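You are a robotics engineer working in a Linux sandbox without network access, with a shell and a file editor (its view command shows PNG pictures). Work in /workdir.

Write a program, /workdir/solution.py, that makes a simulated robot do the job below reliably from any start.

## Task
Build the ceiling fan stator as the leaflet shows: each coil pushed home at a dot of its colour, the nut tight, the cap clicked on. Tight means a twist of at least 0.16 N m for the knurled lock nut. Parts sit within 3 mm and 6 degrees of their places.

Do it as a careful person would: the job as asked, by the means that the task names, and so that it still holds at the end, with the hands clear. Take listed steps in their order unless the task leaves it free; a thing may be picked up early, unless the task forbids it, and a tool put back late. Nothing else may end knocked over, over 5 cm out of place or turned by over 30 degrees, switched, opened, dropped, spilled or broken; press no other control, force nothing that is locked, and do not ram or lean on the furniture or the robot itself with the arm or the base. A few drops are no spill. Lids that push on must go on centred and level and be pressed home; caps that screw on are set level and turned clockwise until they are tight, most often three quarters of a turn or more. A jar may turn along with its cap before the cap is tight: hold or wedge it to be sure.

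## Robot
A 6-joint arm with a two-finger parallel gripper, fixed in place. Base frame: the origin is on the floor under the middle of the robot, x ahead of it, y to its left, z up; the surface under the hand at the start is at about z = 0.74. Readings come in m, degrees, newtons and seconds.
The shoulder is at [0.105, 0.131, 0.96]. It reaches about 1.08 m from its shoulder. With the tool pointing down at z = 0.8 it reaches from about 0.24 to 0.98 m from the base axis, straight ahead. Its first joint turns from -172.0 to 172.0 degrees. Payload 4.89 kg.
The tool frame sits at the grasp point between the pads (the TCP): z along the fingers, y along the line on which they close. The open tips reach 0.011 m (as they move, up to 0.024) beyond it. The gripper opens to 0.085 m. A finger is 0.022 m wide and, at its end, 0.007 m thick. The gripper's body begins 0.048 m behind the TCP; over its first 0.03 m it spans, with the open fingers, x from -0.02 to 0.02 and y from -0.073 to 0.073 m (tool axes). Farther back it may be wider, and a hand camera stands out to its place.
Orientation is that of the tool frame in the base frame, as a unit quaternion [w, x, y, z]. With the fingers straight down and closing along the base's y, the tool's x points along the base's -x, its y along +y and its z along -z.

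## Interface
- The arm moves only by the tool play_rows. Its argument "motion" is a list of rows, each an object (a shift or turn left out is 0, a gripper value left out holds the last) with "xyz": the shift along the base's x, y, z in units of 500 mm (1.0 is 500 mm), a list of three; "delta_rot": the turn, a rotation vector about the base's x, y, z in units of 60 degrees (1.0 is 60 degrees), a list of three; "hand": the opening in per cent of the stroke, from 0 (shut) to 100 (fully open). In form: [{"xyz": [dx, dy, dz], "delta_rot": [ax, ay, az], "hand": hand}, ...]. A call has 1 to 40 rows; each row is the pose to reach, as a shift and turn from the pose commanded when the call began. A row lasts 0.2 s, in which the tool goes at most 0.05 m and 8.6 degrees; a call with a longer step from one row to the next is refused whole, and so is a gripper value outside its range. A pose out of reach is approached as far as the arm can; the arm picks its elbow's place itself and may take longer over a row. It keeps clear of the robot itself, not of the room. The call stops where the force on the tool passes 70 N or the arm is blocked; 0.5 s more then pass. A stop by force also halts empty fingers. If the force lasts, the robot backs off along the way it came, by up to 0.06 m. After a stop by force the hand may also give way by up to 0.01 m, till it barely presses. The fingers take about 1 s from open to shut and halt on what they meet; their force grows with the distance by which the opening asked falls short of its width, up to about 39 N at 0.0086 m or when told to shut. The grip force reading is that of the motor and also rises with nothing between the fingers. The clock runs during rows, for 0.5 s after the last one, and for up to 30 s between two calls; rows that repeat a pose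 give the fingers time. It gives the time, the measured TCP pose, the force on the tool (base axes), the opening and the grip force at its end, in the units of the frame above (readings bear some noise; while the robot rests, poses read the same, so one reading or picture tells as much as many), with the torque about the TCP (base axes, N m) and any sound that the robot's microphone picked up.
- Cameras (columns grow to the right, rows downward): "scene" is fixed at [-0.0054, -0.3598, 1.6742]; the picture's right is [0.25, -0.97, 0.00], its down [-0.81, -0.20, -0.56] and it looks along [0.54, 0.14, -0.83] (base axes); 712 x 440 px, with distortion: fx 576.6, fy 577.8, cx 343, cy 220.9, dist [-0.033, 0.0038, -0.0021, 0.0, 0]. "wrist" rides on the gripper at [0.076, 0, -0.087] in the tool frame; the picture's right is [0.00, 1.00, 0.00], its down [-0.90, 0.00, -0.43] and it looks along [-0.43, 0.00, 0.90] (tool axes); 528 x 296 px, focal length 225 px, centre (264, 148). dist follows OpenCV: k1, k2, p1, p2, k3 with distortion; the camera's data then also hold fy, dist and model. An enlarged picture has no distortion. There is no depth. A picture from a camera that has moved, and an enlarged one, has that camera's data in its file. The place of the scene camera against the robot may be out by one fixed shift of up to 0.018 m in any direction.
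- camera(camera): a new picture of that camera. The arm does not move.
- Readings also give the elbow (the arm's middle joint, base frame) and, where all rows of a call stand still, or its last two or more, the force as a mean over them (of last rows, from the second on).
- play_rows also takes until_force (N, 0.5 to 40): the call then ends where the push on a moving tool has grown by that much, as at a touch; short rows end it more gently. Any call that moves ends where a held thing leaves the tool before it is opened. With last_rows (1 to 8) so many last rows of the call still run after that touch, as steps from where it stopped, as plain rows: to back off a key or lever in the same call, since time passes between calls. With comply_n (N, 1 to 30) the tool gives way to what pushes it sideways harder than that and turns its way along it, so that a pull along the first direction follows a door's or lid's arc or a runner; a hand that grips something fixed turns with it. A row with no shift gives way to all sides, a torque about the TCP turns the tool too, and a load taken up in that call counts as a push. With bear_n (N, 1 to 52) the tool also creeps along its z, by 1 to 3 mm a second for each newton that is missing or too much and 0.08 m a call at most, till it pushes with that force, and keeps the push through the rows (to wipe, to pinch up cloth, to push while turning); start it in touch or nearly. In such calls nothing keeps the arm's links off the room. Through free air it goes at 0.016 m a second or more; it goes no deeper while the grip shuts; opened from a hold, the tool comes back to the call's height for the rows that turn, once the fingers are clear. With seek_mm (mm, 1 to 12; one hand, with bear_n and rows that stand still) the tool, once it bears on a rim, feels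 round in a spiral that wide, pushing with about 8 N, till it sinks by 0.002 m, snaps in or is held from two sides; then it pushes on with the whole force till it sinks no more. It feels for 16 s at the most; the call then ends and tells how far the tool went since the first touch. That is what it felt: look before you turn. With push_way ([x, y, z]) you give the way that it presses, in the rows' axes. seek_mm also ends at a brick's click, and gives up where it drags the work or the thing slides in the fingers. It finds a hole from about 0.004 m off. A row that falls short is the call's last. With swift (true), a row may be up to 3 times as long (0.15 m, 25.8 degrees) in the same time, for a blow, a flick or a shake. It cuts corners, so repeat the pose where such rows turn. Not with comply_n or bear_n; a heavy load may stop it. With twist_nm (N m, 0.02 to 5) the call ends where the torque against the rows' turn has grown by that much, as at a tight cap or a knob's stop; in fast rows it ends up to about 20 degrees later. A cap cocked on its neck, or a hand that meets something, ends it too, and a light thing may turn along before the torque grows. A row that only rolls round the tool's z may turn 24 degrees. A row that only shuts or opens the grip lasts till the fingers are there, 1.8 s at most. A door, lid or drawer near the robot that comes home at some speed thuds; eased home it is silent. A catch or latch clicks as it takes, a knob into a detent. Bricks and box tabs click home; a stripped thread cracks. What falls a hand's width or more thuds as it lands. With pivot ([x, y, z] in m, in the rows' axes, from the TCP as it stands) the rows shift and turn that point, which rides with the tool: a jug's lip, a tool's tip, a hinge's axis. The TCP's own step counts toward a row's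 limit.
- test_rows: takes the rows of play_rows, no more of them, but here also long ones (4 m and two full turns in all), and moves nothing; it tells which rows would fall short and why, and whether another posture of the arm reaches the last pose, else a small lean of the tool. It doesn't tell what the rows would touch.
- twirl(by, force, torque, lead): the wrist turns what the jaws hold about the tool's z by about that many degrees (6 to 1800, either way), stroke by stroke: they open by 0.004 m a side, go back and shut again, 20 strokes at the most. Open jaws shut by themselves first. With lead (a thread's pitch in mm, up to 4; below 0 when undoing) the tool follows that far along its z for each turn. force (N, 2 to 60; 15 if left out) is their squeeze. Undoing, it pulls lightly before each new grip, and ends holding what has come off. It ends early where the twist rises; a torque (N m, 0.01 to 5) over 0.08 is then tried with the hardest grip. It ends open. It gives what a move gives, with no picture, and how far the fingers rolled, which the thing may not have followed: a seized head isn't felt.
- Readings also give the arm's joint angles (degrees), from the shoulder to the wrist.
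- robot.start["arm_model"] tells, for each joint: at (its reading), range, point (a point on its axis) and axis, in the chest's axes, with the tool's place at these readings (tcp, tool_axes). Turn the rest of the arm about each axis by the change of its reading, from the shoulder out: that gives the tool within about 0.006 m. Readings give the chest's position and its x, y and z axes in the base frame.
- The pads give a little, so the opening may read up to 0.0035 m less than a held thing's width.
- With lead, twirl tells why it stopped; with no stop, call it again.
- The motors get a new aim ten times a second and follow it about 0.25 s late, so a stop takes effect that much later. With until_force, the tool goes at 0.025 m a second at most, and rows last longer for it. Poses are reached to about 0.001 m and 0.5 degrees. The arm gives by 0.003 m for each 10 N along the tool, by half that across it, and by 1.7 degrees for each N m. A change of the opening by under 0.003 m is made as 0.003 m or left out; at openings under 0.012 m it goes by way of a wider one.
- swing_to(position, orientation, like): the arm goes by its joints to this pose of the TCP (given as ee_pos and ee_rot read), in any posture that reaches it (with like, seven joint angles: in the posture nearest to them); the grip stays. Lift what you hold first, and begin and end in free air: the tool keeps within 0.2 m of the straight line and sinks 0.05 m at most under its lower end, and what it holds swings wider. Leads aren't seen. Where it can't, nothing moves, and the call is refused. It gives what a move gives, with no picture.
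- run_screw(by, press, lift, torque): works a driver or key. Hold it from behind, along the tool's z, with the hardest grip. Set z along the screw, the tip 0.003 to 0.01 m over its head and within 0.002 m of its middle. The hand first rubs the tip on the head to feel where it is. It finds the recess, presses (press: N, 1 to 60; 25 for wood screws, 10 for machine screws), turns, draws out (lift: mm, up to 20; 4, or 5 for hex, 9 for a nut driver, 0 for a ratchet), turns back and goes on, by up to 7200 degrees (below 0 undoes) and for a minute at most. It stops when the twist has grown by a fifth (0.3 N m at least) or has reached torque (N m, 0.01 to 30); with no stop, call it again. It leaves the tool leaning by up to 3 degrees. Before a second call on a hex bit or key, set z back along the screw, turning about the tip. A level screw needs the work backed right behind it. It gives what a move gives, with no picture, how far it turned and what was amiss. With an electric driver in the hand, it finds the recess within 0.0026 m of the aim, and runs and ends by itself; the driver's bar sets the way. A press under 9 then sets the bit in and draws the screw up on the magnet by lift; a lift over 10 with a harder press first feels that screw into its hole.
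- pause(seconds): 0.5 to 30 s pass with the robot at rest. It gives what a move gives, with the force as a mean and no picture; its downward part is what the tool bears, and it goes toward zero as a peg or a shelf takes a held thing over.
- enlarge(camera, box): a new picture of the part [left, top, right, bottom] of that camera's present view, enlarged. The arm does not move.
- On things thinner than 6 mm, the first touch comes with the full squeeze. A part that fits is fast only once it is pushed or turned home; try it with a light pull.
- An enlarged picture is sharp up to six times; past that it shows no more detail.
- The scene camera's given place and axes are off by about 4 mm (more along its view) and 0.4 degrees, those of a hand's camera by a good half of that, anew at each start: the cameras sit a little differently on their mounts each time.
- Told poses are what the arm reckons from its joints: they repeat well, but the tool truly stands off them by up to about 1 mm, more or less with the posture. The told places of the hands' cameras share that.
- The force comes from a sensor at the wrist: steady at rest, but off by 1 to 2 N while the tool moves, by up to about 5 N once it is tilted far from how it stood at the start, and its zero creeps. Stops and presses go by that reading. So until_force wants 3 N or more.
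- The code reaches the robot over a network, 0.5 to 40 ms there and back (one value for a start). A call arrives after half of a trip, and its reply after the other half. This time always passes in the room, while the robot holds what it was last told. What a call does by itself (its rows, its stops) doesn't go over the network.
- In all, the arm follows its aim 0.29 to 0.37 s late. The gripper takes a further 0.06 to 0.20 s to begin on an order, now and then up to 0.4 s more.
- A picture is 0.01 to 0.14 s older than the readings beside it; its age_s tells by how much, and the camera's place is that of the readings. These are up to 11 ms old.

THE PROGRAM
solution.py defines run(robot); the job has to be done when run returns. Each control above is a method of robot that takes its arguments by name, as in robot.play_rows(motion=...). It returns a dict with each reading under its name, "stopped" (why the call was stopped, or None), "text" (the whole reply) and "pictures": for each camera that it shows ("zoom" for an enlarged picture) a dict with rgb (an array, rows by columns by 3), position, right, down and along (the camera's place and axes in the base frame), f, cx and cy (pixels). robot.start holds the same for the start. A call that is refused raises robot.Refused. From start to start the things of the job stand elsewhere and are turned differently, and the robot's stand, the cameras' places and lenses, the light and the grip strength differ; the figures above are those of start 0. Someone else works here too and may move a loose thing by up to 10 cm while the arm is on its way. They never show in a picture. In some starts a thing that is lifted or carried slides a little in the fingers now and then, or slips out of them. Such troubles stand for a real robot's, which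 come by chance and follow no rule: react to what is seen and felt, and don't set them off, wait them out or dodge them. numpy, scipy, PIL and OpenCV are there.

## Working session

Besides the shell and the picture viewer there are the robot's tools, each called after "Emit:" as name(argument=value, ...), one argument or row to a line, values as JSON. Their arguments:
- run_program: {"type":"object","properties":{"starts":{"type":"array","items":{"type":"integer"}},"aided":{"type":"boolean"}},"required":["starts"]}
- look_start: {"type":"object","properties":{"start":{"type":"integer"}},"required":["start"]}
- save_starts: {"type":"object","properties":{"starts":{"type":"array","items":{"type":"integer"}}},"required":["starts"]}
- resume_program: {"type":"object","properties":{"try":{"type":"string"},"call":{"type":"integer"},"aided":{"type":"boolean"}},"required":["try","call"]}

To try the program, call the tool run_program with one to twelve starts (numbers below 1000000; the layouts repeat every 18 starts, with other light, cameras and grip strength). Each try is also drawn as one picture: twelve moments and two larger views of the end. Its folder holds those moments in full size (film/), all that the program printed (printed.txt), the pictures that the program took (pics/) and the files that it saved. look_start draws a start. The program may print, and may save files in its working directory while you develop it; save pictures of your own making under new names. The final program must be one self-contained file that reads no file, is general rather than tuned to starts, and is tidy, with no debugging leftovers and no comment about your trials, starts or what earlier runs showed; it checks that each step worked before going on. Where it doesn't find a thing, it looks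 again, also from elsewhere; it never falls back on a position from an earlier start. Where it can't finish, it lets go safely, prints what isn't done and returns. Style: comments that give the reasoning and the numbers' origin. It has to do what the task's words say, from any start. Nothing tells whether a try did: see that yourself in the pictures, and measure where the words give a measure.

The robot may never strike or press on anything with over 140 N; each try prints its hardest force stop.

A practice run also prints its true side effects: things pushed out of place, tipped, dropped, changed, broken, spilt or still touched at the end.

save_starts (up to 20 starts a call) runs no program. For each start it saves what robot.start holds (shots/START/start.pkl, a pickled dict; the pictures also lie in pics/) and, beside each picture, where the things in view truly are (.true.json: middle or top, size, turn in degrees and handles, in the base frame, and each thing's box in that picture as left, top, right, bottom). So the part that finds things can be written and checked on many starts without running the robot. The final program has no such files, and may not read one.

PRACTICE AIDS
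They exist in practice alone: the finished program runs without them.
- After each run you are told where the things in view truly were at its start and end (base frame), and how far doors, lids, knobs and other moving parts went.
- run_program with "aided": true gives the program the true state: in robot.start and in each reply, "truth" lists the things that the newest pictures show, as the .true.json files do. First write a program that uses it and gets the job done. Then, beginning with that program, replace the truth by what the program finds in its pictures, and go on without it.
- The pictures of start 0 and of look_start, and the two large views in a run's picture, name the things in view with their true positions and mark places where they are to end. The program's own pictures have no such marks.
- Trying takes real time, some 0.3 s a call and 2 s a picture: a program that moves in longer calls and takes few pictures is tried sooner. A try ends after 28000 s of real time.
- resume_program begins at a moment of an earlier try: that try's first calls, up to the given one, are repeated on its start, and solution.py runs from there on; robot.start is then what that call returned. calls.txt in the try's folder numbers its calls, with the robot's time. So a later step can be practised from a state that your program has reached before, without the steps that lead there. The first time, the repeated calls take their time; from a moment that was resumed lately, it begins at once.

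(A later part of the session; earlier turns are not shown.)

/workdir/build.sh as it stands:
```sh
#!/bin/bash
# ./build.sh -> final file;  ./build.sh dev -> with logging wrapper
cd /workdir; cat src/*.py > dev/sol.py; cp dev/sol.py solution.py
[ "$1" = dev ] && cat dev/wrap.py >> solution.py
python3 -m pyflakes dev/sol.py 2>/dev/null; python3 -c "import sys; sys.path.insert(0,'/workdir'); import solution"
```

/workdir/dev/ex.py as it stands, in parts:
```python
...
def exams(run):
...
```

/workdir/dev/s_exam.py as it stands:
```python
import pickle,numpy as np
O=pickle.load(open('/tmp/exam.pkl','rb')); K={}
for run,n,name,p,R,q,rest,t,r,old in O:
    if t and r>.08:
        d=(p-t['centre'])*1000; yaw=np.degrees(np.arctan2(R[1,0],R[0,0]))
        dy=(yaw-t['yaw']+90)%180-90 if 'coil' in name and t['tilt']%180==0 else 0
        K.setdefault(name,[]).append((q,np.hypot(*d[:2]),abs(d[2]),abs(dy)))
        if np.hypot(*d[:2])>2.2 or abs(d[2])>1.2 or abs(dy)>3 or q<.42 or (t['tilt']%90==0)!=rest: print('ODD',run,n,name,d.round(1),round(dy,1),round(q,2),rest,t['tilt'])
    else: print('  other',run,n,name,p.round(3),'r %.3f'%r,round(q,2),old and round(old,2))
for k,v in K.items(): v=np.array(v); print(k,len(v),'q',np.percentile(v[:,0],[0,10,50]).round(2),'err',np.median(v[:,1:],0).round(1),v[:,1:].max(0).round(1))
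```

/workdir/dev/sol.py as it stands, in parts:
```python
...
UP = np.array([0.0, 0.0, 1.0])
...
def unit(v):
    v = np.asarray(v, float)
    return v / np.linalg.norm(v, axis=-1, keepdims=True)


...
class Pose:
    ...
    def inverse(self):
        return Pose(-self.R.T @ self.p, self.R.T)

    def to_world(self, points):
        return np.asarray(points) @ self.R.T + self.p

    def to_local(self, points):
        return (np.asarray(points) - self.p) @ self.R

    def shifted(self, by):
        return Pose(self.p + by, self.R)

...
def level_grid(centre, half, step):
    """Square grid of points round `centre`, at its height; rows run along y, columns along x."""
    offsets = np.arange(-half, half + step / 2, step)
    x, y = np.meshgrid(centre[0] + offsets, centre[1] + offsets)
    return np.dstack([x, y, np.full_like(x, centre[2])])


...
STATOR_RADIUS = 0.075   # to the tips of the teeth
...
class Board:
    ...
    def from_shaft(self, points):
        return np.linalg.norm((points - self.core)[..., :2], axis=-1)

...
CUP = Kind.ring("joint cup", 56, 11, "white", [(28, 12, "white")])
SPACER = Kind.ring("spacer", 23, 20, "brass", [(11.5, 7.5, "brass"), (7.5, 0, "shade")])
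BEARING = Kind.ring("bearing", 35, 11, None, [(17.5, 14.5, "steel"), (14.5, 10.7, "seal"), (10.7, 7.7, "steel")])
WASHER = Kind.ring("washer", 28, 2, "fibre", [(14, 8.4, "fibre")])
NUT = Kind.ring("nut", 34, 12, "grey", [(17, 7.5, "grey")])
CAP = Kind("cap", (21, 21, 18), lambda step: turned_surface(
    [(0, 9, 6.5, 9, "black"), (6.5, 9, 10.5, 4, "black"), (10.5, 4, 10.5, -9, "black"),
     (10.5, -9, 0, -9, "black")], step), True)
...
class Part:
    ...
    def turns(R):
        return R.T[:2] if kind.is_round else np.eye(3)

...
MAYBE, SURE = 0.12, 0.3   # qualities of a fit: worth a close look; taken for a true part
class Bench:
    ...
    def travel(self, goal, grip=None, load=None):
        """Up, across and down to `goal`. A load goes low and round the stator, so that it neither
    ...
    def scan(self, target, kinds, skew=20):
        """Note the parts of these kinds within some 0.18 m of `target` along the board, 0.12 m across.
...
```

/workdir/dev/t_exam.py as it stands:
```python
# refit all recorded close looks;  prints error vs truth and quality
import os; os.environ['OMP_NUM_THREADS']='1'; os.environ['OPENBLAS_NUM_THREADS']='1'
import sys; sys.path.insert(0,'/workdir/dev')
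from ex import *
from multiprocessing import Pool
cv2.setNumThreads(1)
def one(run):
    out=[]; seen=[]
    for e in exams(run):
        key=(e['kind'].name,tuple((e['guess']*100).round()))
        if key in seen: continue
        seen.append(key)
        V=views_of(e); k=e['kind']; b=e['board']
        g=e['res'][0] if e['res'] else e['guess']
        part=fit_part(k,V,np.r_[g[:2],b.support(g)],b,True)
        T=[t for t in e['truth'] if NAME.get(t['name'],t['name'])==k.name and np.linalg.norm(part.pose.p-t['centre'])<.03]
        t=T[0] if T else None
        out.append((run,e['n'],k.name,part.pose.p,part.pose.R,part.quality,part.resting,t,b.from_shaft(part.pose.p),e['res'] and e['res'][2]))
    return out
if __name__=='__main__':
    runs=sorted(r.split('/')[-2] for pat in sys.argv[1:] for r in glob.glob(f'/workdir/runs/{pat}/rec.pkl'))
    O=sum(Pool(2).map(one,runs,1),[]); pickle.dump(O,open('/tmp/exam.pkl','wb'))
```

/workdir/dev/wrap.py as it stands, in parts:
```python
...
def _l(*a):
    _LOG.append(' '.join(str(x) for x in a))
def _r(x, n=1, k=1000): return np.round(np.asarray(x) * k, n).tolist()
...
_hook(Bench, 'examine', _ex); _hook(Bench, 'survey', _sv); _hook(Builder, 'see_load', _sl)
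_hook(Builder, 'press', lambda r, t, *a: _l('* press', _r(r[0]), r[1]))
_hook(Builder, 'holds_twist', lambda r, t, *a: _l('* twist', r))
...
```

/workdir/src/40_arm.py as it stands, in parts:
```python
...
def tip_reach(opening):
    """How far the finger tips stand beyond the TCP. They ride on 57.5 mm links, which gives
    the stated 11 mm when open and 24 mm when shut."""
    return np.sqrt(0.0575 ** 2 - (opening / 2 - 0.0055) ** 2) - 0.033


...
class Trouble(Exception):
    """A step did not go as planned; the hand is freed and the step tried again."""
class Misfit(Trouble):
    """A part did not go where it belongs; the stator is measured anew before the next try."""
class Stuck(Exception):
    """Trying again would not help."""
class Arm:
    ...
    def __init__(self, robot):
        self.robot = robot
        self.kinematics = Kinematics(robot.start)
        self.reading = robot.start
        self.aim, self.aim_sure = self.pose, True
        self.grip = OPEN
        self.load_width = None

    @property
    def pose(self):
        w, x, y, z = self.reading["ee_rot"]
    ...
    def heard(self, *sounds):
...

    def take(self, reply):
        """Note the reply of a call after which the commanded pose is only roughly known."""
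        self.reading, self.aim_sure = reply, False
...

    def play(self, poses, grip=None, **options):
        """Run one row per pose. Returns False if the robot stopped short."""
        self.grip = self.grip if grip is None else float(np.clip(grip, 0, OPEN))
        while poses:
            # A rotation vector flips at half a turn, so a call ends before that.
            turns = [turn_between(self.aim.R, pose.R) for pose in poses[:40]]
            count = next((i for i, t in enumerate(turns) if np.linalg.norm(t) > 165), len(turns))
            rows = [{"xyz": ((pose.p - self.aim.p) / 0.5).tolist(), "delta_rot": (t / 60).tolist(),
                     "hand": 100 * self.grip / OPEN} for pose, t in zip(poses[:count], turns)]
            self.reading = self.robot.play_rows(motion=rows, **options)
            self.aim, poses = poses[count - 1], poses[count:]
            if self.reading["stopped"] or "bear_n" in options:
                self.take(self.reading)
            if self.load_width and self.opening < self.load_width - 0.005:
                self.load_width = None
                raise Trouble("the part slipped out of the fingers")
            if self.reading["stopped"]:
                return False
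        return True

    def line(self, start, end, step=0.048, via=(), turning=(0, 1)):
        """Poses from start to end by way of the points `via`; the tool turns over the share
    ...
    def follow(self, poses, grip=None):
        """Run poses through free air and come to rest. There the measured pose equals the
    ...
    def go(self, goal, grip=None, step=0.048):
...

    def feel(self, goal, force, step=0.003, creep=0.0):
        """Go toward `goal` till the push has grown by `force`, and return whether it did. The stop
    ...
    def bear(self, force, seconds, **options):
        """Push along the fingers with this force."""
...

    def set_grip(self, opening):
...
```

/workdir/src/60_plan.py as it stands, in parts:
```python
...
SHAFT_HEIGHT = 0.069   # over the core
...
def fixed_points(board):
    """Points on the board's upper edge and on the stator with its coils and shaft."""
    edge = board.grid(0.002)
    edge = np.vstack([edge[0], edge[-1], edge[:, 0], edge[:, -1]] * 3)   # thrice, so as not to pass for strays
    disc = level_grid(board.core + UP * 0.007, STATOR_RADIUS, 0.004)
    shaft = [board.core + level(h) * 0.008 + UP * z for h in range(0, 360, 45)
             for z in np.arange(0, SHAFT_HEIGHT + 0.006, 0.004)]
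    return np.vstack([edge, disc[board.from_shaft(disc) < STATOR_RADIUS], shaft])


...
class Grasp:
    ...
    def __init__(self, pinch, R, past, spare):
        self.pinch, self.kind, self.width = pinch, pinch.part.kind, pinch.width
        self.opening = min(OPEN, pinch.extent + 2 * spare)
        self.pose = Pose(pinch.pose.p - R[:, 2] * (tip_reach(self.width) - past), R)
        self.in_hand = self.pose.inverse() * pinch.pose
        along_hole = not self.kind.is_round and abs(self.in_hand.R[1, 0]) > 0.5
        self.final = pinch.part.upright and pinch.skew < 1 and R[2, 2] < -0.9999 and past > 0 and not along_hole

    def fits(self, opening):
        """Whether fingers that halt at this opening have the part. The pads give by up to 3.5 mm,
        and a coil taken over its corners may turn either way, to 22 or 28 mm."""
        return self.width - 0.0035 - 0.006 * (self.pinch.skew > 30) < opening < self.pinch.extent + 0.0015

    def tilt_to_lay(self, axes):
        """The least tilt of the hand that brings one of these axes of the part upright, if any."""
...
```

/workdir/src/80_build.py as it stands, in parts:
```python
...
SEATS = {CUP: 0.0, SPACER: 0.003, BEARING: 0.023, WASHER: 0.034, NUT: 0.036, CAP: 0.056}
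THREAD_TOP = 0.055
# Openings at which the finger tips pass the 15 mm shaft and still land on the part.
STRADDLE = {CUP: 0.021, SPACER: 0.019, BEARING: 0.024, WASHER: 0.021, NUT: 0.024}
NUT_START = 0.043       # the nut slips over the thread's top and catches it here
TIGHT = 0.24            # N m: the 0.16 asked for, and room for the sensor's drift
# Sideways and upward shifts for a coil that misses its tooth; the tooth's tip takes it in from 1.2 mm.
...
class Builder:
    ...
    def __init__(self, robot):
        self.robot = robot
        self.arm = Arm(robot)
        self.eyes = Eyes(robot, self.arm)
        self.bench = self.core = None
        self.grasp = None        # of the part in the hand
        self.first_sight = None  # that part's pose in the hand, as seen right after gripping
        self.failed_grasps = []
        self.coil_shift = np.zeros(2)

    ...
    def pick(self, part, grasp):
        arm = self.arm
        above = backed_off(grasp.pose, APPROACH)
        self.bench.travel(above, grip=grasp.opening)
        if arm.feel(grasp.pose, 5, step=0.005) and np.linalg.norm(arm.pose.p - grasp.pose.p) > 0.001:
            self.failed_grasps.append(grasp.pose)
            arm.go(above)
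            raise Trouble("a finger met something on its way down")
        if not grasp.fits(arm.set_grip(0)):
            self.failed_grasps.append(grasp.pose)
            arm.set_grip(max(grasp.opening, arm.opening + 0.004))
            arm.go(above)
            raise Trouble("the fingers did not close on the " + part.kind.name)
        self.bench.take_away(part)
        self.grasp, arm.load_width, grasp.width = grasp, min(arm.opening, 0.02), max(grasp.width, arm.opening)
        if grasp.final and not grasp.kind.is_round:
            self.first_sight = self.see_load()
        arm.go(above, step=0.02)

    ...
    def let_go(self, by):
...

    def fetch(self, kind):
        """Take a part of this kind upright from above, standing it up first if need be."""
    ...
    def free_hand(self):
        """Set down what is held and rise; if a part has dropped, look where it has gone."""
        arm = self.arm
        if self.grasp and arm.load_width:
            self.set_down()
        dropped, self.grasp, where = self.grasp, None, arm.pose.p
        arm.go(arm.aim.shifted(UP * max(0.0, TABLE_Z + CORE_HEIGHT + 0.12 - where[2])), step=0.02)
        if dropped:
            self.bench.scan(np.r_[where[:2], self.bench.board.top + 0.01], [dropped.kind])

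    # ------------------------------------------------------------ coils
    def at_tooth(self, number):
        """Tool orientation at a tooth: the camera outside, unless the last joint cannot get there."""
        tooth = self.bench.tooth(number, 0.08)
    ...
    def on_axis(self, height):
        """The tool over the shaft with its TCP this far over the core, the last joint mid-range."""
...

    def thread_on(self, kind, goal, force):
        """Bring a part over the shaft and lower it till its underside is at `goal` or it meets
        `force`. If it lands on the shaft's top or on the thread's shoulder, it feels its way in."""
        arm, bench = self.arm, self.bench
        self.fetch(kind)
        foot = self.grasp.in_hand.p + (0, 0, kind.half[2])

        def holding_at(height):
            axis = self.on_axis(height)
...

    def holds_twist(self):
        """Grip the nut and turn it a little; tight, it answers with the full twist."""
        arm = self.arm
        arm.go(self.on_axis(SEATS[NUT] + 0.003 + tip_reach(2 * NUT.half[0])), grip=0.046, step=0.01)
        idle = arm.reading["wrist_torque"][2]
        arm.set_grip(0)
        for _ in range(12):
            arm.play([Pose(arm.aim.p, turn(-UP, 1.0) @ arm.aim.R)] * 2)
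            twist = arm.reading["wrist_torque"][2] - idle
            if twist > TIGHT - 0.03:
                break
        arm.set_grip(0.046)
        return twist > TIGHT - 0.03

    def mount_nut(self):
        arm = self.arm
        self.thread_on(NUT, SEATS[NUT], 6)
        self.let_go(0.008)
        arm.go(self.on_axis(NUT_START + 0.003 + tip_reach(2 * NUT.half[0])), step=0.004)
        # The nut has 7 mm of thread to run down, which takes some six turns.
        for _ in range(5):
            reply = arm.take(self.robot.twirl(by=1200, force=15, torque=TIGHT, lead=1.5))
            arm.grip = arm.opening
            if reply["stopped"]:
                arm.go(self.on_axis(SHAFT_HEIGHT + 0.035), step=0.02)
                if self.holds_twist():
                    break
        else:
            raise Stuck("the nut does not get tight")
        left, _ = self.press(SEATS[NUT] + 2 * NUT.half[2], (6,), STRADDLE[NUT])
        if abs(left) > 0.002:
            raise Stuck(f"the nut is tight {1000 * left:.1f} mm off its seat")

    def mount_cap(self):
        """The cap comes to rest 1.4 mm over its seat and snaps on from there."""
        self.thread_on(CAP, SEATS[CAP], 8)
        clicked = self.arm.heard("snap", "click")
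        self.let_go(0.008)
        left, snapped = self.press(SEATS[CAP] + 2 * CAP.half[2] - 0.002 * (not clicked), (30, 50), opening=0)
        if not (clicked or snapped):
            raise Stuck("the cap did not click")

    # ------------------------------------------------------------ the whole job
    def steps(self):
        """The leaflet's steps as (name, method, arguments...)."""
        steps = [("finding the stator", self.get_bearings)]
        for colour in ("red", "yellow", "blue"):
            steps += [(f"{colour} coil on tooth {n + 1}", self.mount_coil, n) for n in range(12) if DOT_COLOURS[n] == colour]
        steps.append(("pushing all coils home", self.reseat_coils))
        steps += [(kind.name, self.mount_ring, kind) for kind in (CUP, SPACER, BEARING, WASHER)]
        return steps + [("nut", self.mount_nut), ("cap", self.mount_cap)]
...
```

```bash
cd /workdir && for f in runs/01[3467]_*/log.txt; do grep -B7 -A2 'PRINT.*slipped' $f | grep -v 'enlarge' | sed "s|^|${f:5:11} |" | cut -c1-170 | grep -v '^[^ ]* *--' | tail -n +3 | awk 'length($0)>20' ; done | head -70
```

```text
013_start2/ #95 147.6 play_ 7 {'until_force': 5} [0.8627, -0.0428, 0.7838] [0.2, -0.6, -0.1] -0.02 0.034 0.0 
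013_start2/ #96 149.0 play_ 1  [0.8627, -0.0429, 0.7838] [-0.4, -0.8, 0.1] -0.05 0.0221 34.8 
013_start2/ * load red coil [-5.6, 0.0, 9.7] pitch -6.9 [('red coil', [0.1, 0.1, 1.9], 178.0, 0)]
013_start2/ #98 150.4 play_ 4  [0.8624, -0.0607, 0.8138] [0.1, 0.3, -0.1] -0.02 0.0 19.2 ['stopped in row 4: the held thing left the tool; the commanded pose is now the m
013_start2/ * PRINT again: the part slipped out of the fingers
013_start2/ #99 152.6 play_ 8  [0.8623, -0.0606, 0.927] [-0.2, -0.8, -0.5] -0.04 0.0 26.5 
013_start2/ #100 155.7 play_ 12  [0.8728, -0.0328, 1.0172] [-0.7, 0.0, 0.1] -0.02 0.0853 0.0 
014_start4/ #262 410.0 play_ 7 {'until_force': 5} [0.7144, -0.2046, 0.7843] [-1.0, -0.1, -0.4] 0.04 0.0348 0.0 
014_start4/ #263 411.2 play_ 1  [0.7144, -0.2046, 0.7844] [-1.2, -0.2, -0.2] 0.03 0.022 37.8 
014_start4/ * load yellow coil 0.76 pitch 0.2 [([0.5, 0.3, 0.2], 0)]
014_start4/ #265 412.9 play_ 4  [0.7142, -0.2043, 0.8199] [-0.6, -0.1, -0.1] 0.01 0.0 27.1 ['stopped in row 4: the held thing left the tool; the commanded pose is now the
014_start4/ * PRINT again: the part slipped out of the fingers
014_start4/ #266 415.1 play_ 8  [0.7138, -0.2044, 0.9258] [-0.6, -0.1, -0.4] 0.0 0.0 30.6 
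014_start4/ #267 416.4 play_ 3  [0.7138, -0.2044, 0.9256] [-0.4, -0.1, -0.7] 0.0 0.0 30.4 
016_start4/ * load blue coil 2.2 [([0.8, -0.1, 0.5], 180)]
016_start4/ #431 669.6 play_ 4  [0.6962, -0.1035, 0.8197] [-0.7, -0.4, -0.6] 0.01 0.022 38.0 
016_start4/ #432 670.9 play_ 3  [0.6965, -0.1036, 0.8277] [-0.8, -0.3, -0.5] 0.01 0.022 37.6 
016_start4/ #433 672.6 play_ 15  [0.6964, -0.1888, 0.8278] [-0.6, 0.2, 0.7] 0.02 0.0 30.5 ['stopped in row 5: the held thing left the tool; the commanded pose is now the 
016_start4/ * PRINT again: the part slipped out of the fingers
016_start4/ #434 674.6 play_ 7  [0.696, -0.1888, 0.9256] [-0.4, 0.3, -0.2] 0.01 0.0 30.9 
016_start4/ #435 675.9 play_ 3  [0.696, -0.1888, 0.9255] [-0.5, 0.2, -0.1] 0.02 0.0 30.7 
016_start4/ #448 694.8 play_ 7 {'until_force': 5} [0.7294, -0.1272, 0.778] [-0.3, -1.9, -0.5] 0.04 0.0339 0.0 
016_start4/ #449 696.1 play_ 1  [0.7294, -0.1272, 0.778] [-0.2, -1.9, -0.8] 0.04 0.022 37.8 
016_start4/ #450 697.5 play_ 4  [0.7225, -0.1446, 0.8075] [-1.1, -1.8, -1.3] -0.04 0.022 38.0 
016_start4/ * set_down [0.723, -0.16, 0.776] 0.0s
016_start4/ #451 698.9 play_ 3  [0.7225, -0.1452, 0.8274] [-0.3, -1.9, -0.9] 0.05 0.022 37.7 
016_start4/ #452 704.0 play_ 22  [0.7231, -0.1601, 0.8283] [-1.5, -2.4, 0.0] -0.27 0.022 38.6 
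016_start4/ #453 705.2 play_ 4  [0.7229, -0.1602, 0.7912] [-0.9, -2.7, 0.8] -0.19 0.0 18.6 ['stopped in row 4: the held thing left the tool; the commanded pose is now the
016_start4/ * PRINT again: the part slipped out of the fingers
016_start4/ #454 707.7 play_ 9  [0.7229, -0.16, 0.9259] [-1.1, -2.7, -0.2] -0.22 0.0 30.6 
016_start4/ #455 710.8 play_ 12  [0.7328, -0.1324, 1.0161] [-0.5, 0.0, -0.3] 0.02 0.0853 0.1 
017_start0/ * load yellow coil 1.8 [([-0.5, 0.3, 0.8], 0)]
017_start0/ #225 363.0 play_ 4  [0.7134, -0.121, 0.8191] [-0.3, -0.4, -0.4] 0.0 0.0221 38.8 
017_start0/ #226 364.8 play_ 4  [0.7132, -0.1209, 0.8711] [-0.3, -0.1, -0.5] 0.02 0.0221 38.5 
017_start0/ #227 366.1 play_ 22  [0.693, -0.1855, 0.8708] [-0.5, 0.1, -0.1] 0.01 0.0 31.1 ['stopped in row 4: the held thing left the tool; the commanded pose is now the 
017_start0/ * PRINT Trying again: the part slipped out of the fingers
017_start0/ #228 367.9 play_ 6  [0.6927, -0.1857, 0.9356] [-0.6, -0.2, -0.3] -0.01 0.0 31.4 
017_start0/ #229 369.5 play_ 4  [0.7028, -0.1566, 1.0164] [-0.1, -0.1, -0.5] 0.01 0.0851 0.2 
017_start11 #188 316.3 play_ 1  [0.9819, -0.1688, 0.7837] [0.8, -0.9, -0.6] 0.02 0.022 35.7 
017_start11 #189 317.9 play_ 4  [0.9772, -0.1649, 0.8181] [0.6, -0.7, -1.4] 0.01 0.022 35.7 
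017_start11 * set_down [0.891, -0.31, 0.784] 1.5s
017_start11 #190 320.8 play_ 3  [0.9772, -0.1648, 0.8273] [0.4, -0.1, -1.5] -0.01 0.022 35.4 
017_start11 #191 322.7 play_ 13  [0.9328, -0.2389, 0.8277] [0.2, -0.3, 0.1] 0.01 0.0 28.7 ['stopped in row 6: the held thing left the tool; the commanded pose is now the 
017_start11 * PRINT Trying again: the part slipped out of the fingers
017_start11 #192 325.0 play_ 8  [0.9329, -0.2391, 0.9355] [0.4, -0.6, -0.9] -0.01 0.0 28.7 
017_start11 #193 326.8 play_ 5  [0.9225, -0.2007, 1.0151] [0.3, -0.2, 0.0] 0.01 0.0853 0.0 
017_start12 * load red coil 0.6 [([-0.2, -0.5, 0.2], 0)]
017_start12 #149 240.6 play_ 4  [0.8884, -0.2038, 0.8198] [-0.6, -0.2, -1.3] -0.01 0.0221 42.0 
017_start12 #150 242.4 play_ 4  [0.8886, -0.2039, 0.8709] [-0.3, 0.3, -1.4] -0.01 0.0221 41.3 
017_start12 #151 246.2 play_ 22  [0.7672, -0.368, 0.8714] [-0.4, 0.2, -0.9] -0.02 0.0 34.1 ['stopped in row 17: the held thing left the tool; the commanded pose is now th
017_start12 * PRINT Trying again: the part slipped out of the fingers
017_start12 #152 248.1 play_ 6  [0.7672, -0.3682, 0.9363] [-0.3, 0.1, -1.1] -0.01 0.0 34.1 
017_start12 #153 249.3 play_ 3  [0.7671, -0.3678, 0.9352] [-0.3, -0.3, -0.9] -0.01 0.0 34.1 
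017_start12 #434 701.6 play_ 7  [0.7109, -0.0079, 0.9257] [-0.4, -0.8, -0.8] -0.03 0.0344 0.1 
017_start12 #435 703.5 play_ 6  [0.711, -0.0081, 0.8086] [-0.4, -0.4, -0.1] -0.01 0.0344 0.1 
017_start12 #436 705.5 play_ 7 {'until_force': 5} [0.7008, -0.0008, 0.7758] [-0.1, -0.9, -0.3] -0.03 0.0344 0.1 
017_start12 #437 707.0 play_ 1  [0.7009, -0.0009, 0.7759] [-0.2, -1.0, -0.3] -0.04 0.0221 41.1 
017_start12 #438 708.4 play_ 4  [0.7111, -0.0075, 0.8088] [-1.0, -0.6, -1.3] -0.05 0.0221 41.5 
017_start12 * set_down [0.741, -0.07, 0.788] 0.0s
017_start12 #439 709.8 play_ 3  [0.711, -0.0084, 0.8277] [-0.5, 0.0, -0.7] -0.02 0.0 19.1 ['stopped in row 3: the held thing left the tool; the commanded pose is now the 
017_start12 * PRINT Trying again: the part slipped out of the fingers
017_start12 #440 712.0 play_ 8  [0.7108, -0.0084, 0.9357] [-0.5, -0.2, -0.9] -0.04 0.0 34.0 
017_start12 #441 713.7 play_ 5  [0.7213, 0.0201, 1.0158] [-0.4, -0.8, -0.8] 0.02 0.0848 0.0 
```

```bash
cd /workdir && python3 - <<'E'
def sub(p,old,new):
    s=open(p).read(); assert s.count(old)==1,(p,old,s.count(old)); open(p,'w').write(s.replace(old,new))
p='src/60_plan.py'
sub(p,'''    def fits(self, opening):
        """Whether fingers that halt at this opening have the part. The pads give by up to 3.5 mm,
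        and a coil taken over its corners may turn either way, to 22 or 28 mm."""
        return self.width - 0.0035 - 0.006 * (self.pinch.skew > 30) < opening < self.pinch.extent + 0.0015

''','')
sub(p,'''        self.in_hand = self.pose.inverse() * pinch.pose
''','''        self.in_hand = self.pose.inverse() * pinch.pose
        # The openings that the held part may give: the pads yield by up to 3.5 mm, and a coil taken
        # over its corners may turn either way, to 22 or 28 mm.
        self.narrowest, self.widest = self.width - 0.0035 - 0.006 * (pinch.skew > 30), pinch.extent + 0.0015
''')
sub(p,'''    disc = level_grid(board.core + UP * 0.007, STATOR_RADIUS, 0.004)
''','''    disc = level_grid(board.core, STATOR_RADIUS, 0.004)
    disc[..., 2] += 0.007 * (board.from_shaft(disc) > 0.045)   # the coils stand over the core
''')
p='src/40_arm.py'
sub(p,'''        self.load_width = None

    @property
    def pose''','''        self.load_width = None   # while a part is held: the opening under which it is gone

    @property
    def pose''')
sub(p,'self.opening < self.load_width - 0.005:','self.opening < self.load_width:')
p='src/80_build.py'
sub(p,'''        if arm.feel(grasp.pose, 5, step=0.005) and np.linalg.norm(arm.pose.p - grasp.pose.p) > 0.001:
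''','''        # A touch in the last 3 mm is the ground, as round a washer that lies flat.
        if arm.feel(grasp.pose, 5, step=0.005) and np.linalg.norm(arm.pose.p - grasp.pose.p) > 0.003:
''')
sub(p,'''        if not grasp.fits(arm.set_grip(0)):
''','''        if not grasp.narrowest < arm.set_grip(0) < grasp.widest:
''')
sub(p,'''        self.grasp, arm.load_width, grasp.width = grasp, min(arm.opening, 0.02), max(grasp.width, arm.opening)
''','''        grasp.in_hand = grasp.in_hand.shifted((0, 0, arm.aim.to_local(grasp.pose.p)[2]))
        grasp.width = max(grasp.width, arm.opening)
        self.grasp, arm.load_width = grasp, grasp.narrowest - 0.001
''')
sub(p,'''        if dropped:
            self.bench.scan(np.r_[where[:2], self.bench.board.top + 0.01], [dropped.kind])
''','''        if dropped:
            bench, kind = self.bench, dropped.kind
            bench.scan(np.r_[where[:2], bench.board.top + 0.01], [kind])
            if bench.board.from_shaft(where) < 0.015 and not any(p.kind is kind and p.quality > SURE for p in bench.parts):
                self.on_shaft = kind
''')
sub(p,'''        self.failed_grasps = []
''','''        self.on_shaft = None     # the kind of part that has last been let go, or has fallen, onto the shaft
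        self.failed_grasps = []
''')
s=open(p).read()
a=s.index('    def thread_on'); b=s.index('    def holds_twist')
s=s[:a]+'''    def thread_on(self, kind, force):
        """Bring a part over the shaft, lower it till it is on its seat or meets `force`, and let go.
        If it lands on the shaft's top or on the thread's shoulder, it feels its way in."""
        arm, bench = self.arm, self.bench
        if self.on_shaft is kind:
            return
        self.fetch(kind)
        foot = self.grasp.in_hand.p + (0, 0, kind.half[2])

        def holding_at(height):
            axis = self.on_axis(height)
            return axis.shifted(-axis.R @ foot)

        def height():
            return arm.pose.to_world(foot)[2] - self.core[2]

        over = holding_at(SHAFT_HEIGHT + 0.014)   # clear of the shaft even if the part slides down in the fingers
        beside = over.shifted(unit((arm.aim.p - self.core) * (1, 1, 0)) * (STATOR_RADIUS + 0.045))
        bench.travel(beside.shifted(-UP * 0.06), load=self.grasp)
        arm.follow(arm.line(arm.aim, beside, 0.03) + arm.line(beside, over, 0.04))
        rim = (THREAD_TOP if kind is not CAP else SHAFT_HEIGHT - 0.004) - 0.003
        for _ in range(3):
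            # The aim lies deeper by what the arm gives, a millimetre for 3 N.
            if not arm.feel(holding_at(SEATS[kind] - force / 3000), force) or height() < rim:
                break
            arm.go(holding_at(height() + 0.001), step=0.002)
            arm.bear(force, 1.0, seek_mm=3)
            if height() < rim:
                arm.feel(arm.aim.shifted(UP * (SEATS[kind] - height() - 0.002)), 5)
                break
            if kind is BEARING and height() < THREAD_TOP + 0.001:
                break   # its press fit begins here
        else:
            arm.go(over, step=0.01)
            arm.go(beside, step=0.03)
            raise Misfit("the " + kind.name + " does not go onto the shaft")
        self.on_shaft = kind
        self.let_go(0.006)

    def press(self, kind, forces):
        """Touch the part on the shaft with the finger tips, and press with one force after the other
        till it is on its seat. Returns how far it stays over that."""
        arm, (top, opening) = self.arm, PRESSED_AT[kind]
        tips = tip_reach(opening)
        clear = self.on_axis(SHAFT_HEIGHT + 0.03 + tips)

        def left():
            return arm.pose.p[2] - tips - self.core[2] - top

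        if self.bench.board.from_shaft(arm.aim.p) > 0.005:
            self.bench.travel(clear)
        arm.go(clear, step=0.02)
        arm.set_grip(opening)
        arm.feel(self.on_axis(top + tips - 0.003), 4, step=0.004)
        missing, over = left() < -min(0.002, kind.half[2]), left()
        for force in forces * (not missing):
            arm.bear(force, 3.0)
            over = 0.0 if arm.heard("snap") else left()
            if over < 0.0008:
                break
        arm.set_grip(opening + 0.008)   # tips that have wedged beside the part must not lift it
        arm.go(clear, step=0.02)
        if missing:
            self.on_shaft = None
            raise Trouble("the " + kind.name + " is not on the shaft")
        return over

    def mount_ring(self, kind):
        """Cup, spacer, bearing or washer. Only the bearing is a press fit, and it may take more than
        the 23 N at which a part slides in the fingers, so the tips finish the job. The spacer's
        wall is too thin for them; the bearing pushes it home."""
        self.thread_on(kind, 18 if kind is BEARING else 8)
        over = self.press(kind, {BEARING: (30, 50, 50), SPACER: ()}.get(kind, (10, 25, 45)))
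        if over > 0.0015 and kind is not SPACER:
            raise Stuck(f"the {kind.name} stays {1000 * over:.1f} mm off its seat")

'''+s[b:]
a=s.index('    def mount_nut'); b=s.index('    # ------------------------------------------------------------ the whole job')
s=s[:a]+'''    def mount_nut(self):
        arm = self.arm
        self.thread_on(NUT, 6)
        over = self.press(NUT, ())
        arm.go(arm.aim, grip=0.046)
        arm.go(self.on_axis(SEATS[NUT] + over + 0.003 + tip_reach(2 * NUT.half[0])), step=0.01)
        # The nut has 7 mm of thread to run down, which takes some six turns.
        for _ in range(5):
            reply = arm.take(self.robot.twirl(by=1200, force=15, torque=TIGHT, lead=1.5))
            arm.grip = arm.opening
            if reply["stopped"]:
                arm.go(self.on_axis(SHAFT_HEIGHT + 0.035), step=0.02)
                if self.holds_twist():
                    break
        else:
            raise Stuck("the nut does not get tight")
        over = self.press(NUT, ())
        if over > 0.002:
            raise Stuck(f"the nut is tight {1000 * over:.1f} mm off its seat")

    def mount_cap(self):
        """The cap comes to rest 1.4 mm over its seat and snaps on from there."""
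        self.thread_on(CAP, 8)
        if self.press(CAP, (30, 50)) > 0.0008:
            raise Stuck("the cap did not click")

'''+s[b:]
open(p,'w').write(s)
sub(p,'''# Openings at which the finger tips pass the 15 mm shaft and still land on the part.
STRADDLE = {CUP: 0.021, SPACER: 0.019, BEARING: 0.024, WASHER: 0.021, NUT: 0.024}
NUT_START = 0.043       # the nut slips over the thread's top and catches it here
''','''# The height at which the finger tips meet a seated part, and an opening at which they pass the 15 mm
# shaft and still land on it.
PRESSED_AT = {CUP: (0.003, 0.021), SPACER: (0.023, 0.019), BEARING: (0.034, 0.024), WASHER: (0.036, 0.021),
              NUT: (0.0485, 0.024), CAP: (0.0742, 0.0)}
''')
sub('dev/wrap.py',"_l('* press', _r(r[0]), r[1])","_l('* press', a[1].name, _r(r))")
E
./build.sh dev; grep -h -A12 'let go cap' runs/017_start{0,3,9,13}/log.txt | grep -E 'let go|bear|until' | cut -c1-220;  grep -h -B3 'let go cap' runs/017_start{0,3,9,13}/log.txt | grep until | cut -c1-250
```

```text
* let go cap [0.9, -0.2, 58.3]
#856 1575.2 play_ 3 {'until_force': 4} [0.5936, -0.3119, 0.9159] [0.4, -0.1, 1.5] 0.03 0.0 29.0 ['stopped in row 3: the force on the tool changed by as much as was asked; the commanded pose now lies on the ro']
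#857 1578.9 play_ 15 {'bear_n': 30} [0.5933, -0.3122, 0.9143] [-3.2, 1.5, 28.7] 0.06 0.0 28.7 ['heard: snap']
#858 1582.5 play_ 15 {'bear_n': 50} [0.5933, -0.3124, 0.9142] [-6.2, 3.8, 48.2] 0.04 0.0 28.6 
* let go cap [0.5, -0.8, 58.3]
#631 1246.2 play_ 3 {'until_force': 4} [0.7357, -0.3119, 0.9155] [1.1, 0.1, 0.9] 0.0 0.0 29.7 ['stopped in row 3: the force on the tool changed by as much as was asked; the commanded pose now lies on the ro']
#632 1249.8 play_ 15 {'bear_n': 30} [0.7361, -0.3123, 0.9142] [-1.7, 2.3, 30.1] 0.0 0.0 30.8 ['heard: snap']
#633 1253.5 play_ 15 {'bear_n': 50} [0.7362, -0.3124, 0.9141] [-5.2, 4.7, 51.2] 0.0 0.0 31.2 
* let go cap [0.5, -0.4, 57.6]
#667 1261.9 play_ 3 {'until_force': 4} [0.6655, -0.2412, 0.9158] [-0.6, 0.2, 1.3] -0.02 0.0 23.5 ['stopped in row 3: the force on the tool changed by as much as was asked; the commanded pose now lies on the ro']
#668 1265.5 play_ 15 {'bear_n': 30} [0.666, -0.2415, 0.9146] [-5.6, 3.2, 28.9] -0.02 0.0 18.9 ['heard: snap']
#669 1269.2 play_ 15 {'bear_n': 50} [0.6661, -0.2416, 0.9144] [-6.5, 2.9, 51.4] -0.03 0.0 19.1 
* let go cap [0.1, -0.1, 57.8]
#673 1302.6 play_ 3 {'until_force': 4} [0.6285, -0.2749, 0.9153] [0.6, -0.1, 1.2] 0.0 0.0 21.8 ['stopped in row 3: the force on the tool changed by as much as was asked; the commanded pose now lies on the ro']
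#674 1306.3 play_ 15 {'bear_n': 30} [0.6286, -0.2751, 0.9138] [-4.8, 4.3, 30.1] 0.0 0.0 22.1 ['heard: snap']
#675 1309.9 play_ 15 {'bear_n': 50} [0.6289, -0.2753, 0.9137] [-7.7, 6.8, 50.0] 0.01 0.0 21.9 
#851 1569.0 play_ 10 {'until_force': 8} [0.5939, -0.3117, 0.9025] [-0.2, 0.0, 0.9] 0.01 0.0208 38.9 ['stopped in row 10: the force on the tool changed by as much as was asked; the commanded pose now lies on the r']
#626 1239.5 play_ 10 {'until_force': 8} [0.7361, -0.3124, 0.9021] [1.2, 0.2, 1.5] 0.02 0.0209 40.9 ['stopped in row 10: the force on the tool changed by as much as was asked; the commanded pose now lies on the r']
#662 1255.9 play_ 10 {'until_force': 8} [0.6655, -0.2415, 0.9016] [-0.2, 0.0, 1.7] -0.03 0.0208 28.8 ['stopped in row 10: the force on the tool changed by as much as was asked; the commanded pose now lies on the r']
#669 1297.4 play_ 10 {'until_force': 8} [0.6292, -0.2752, 0.9014] [0.8, -0.3, 0.6] 0.01 0.0209 31.7 ['stopped in row 10: the force on the tool changed by as much as was asked; the commanded pose now lies on the r']
```

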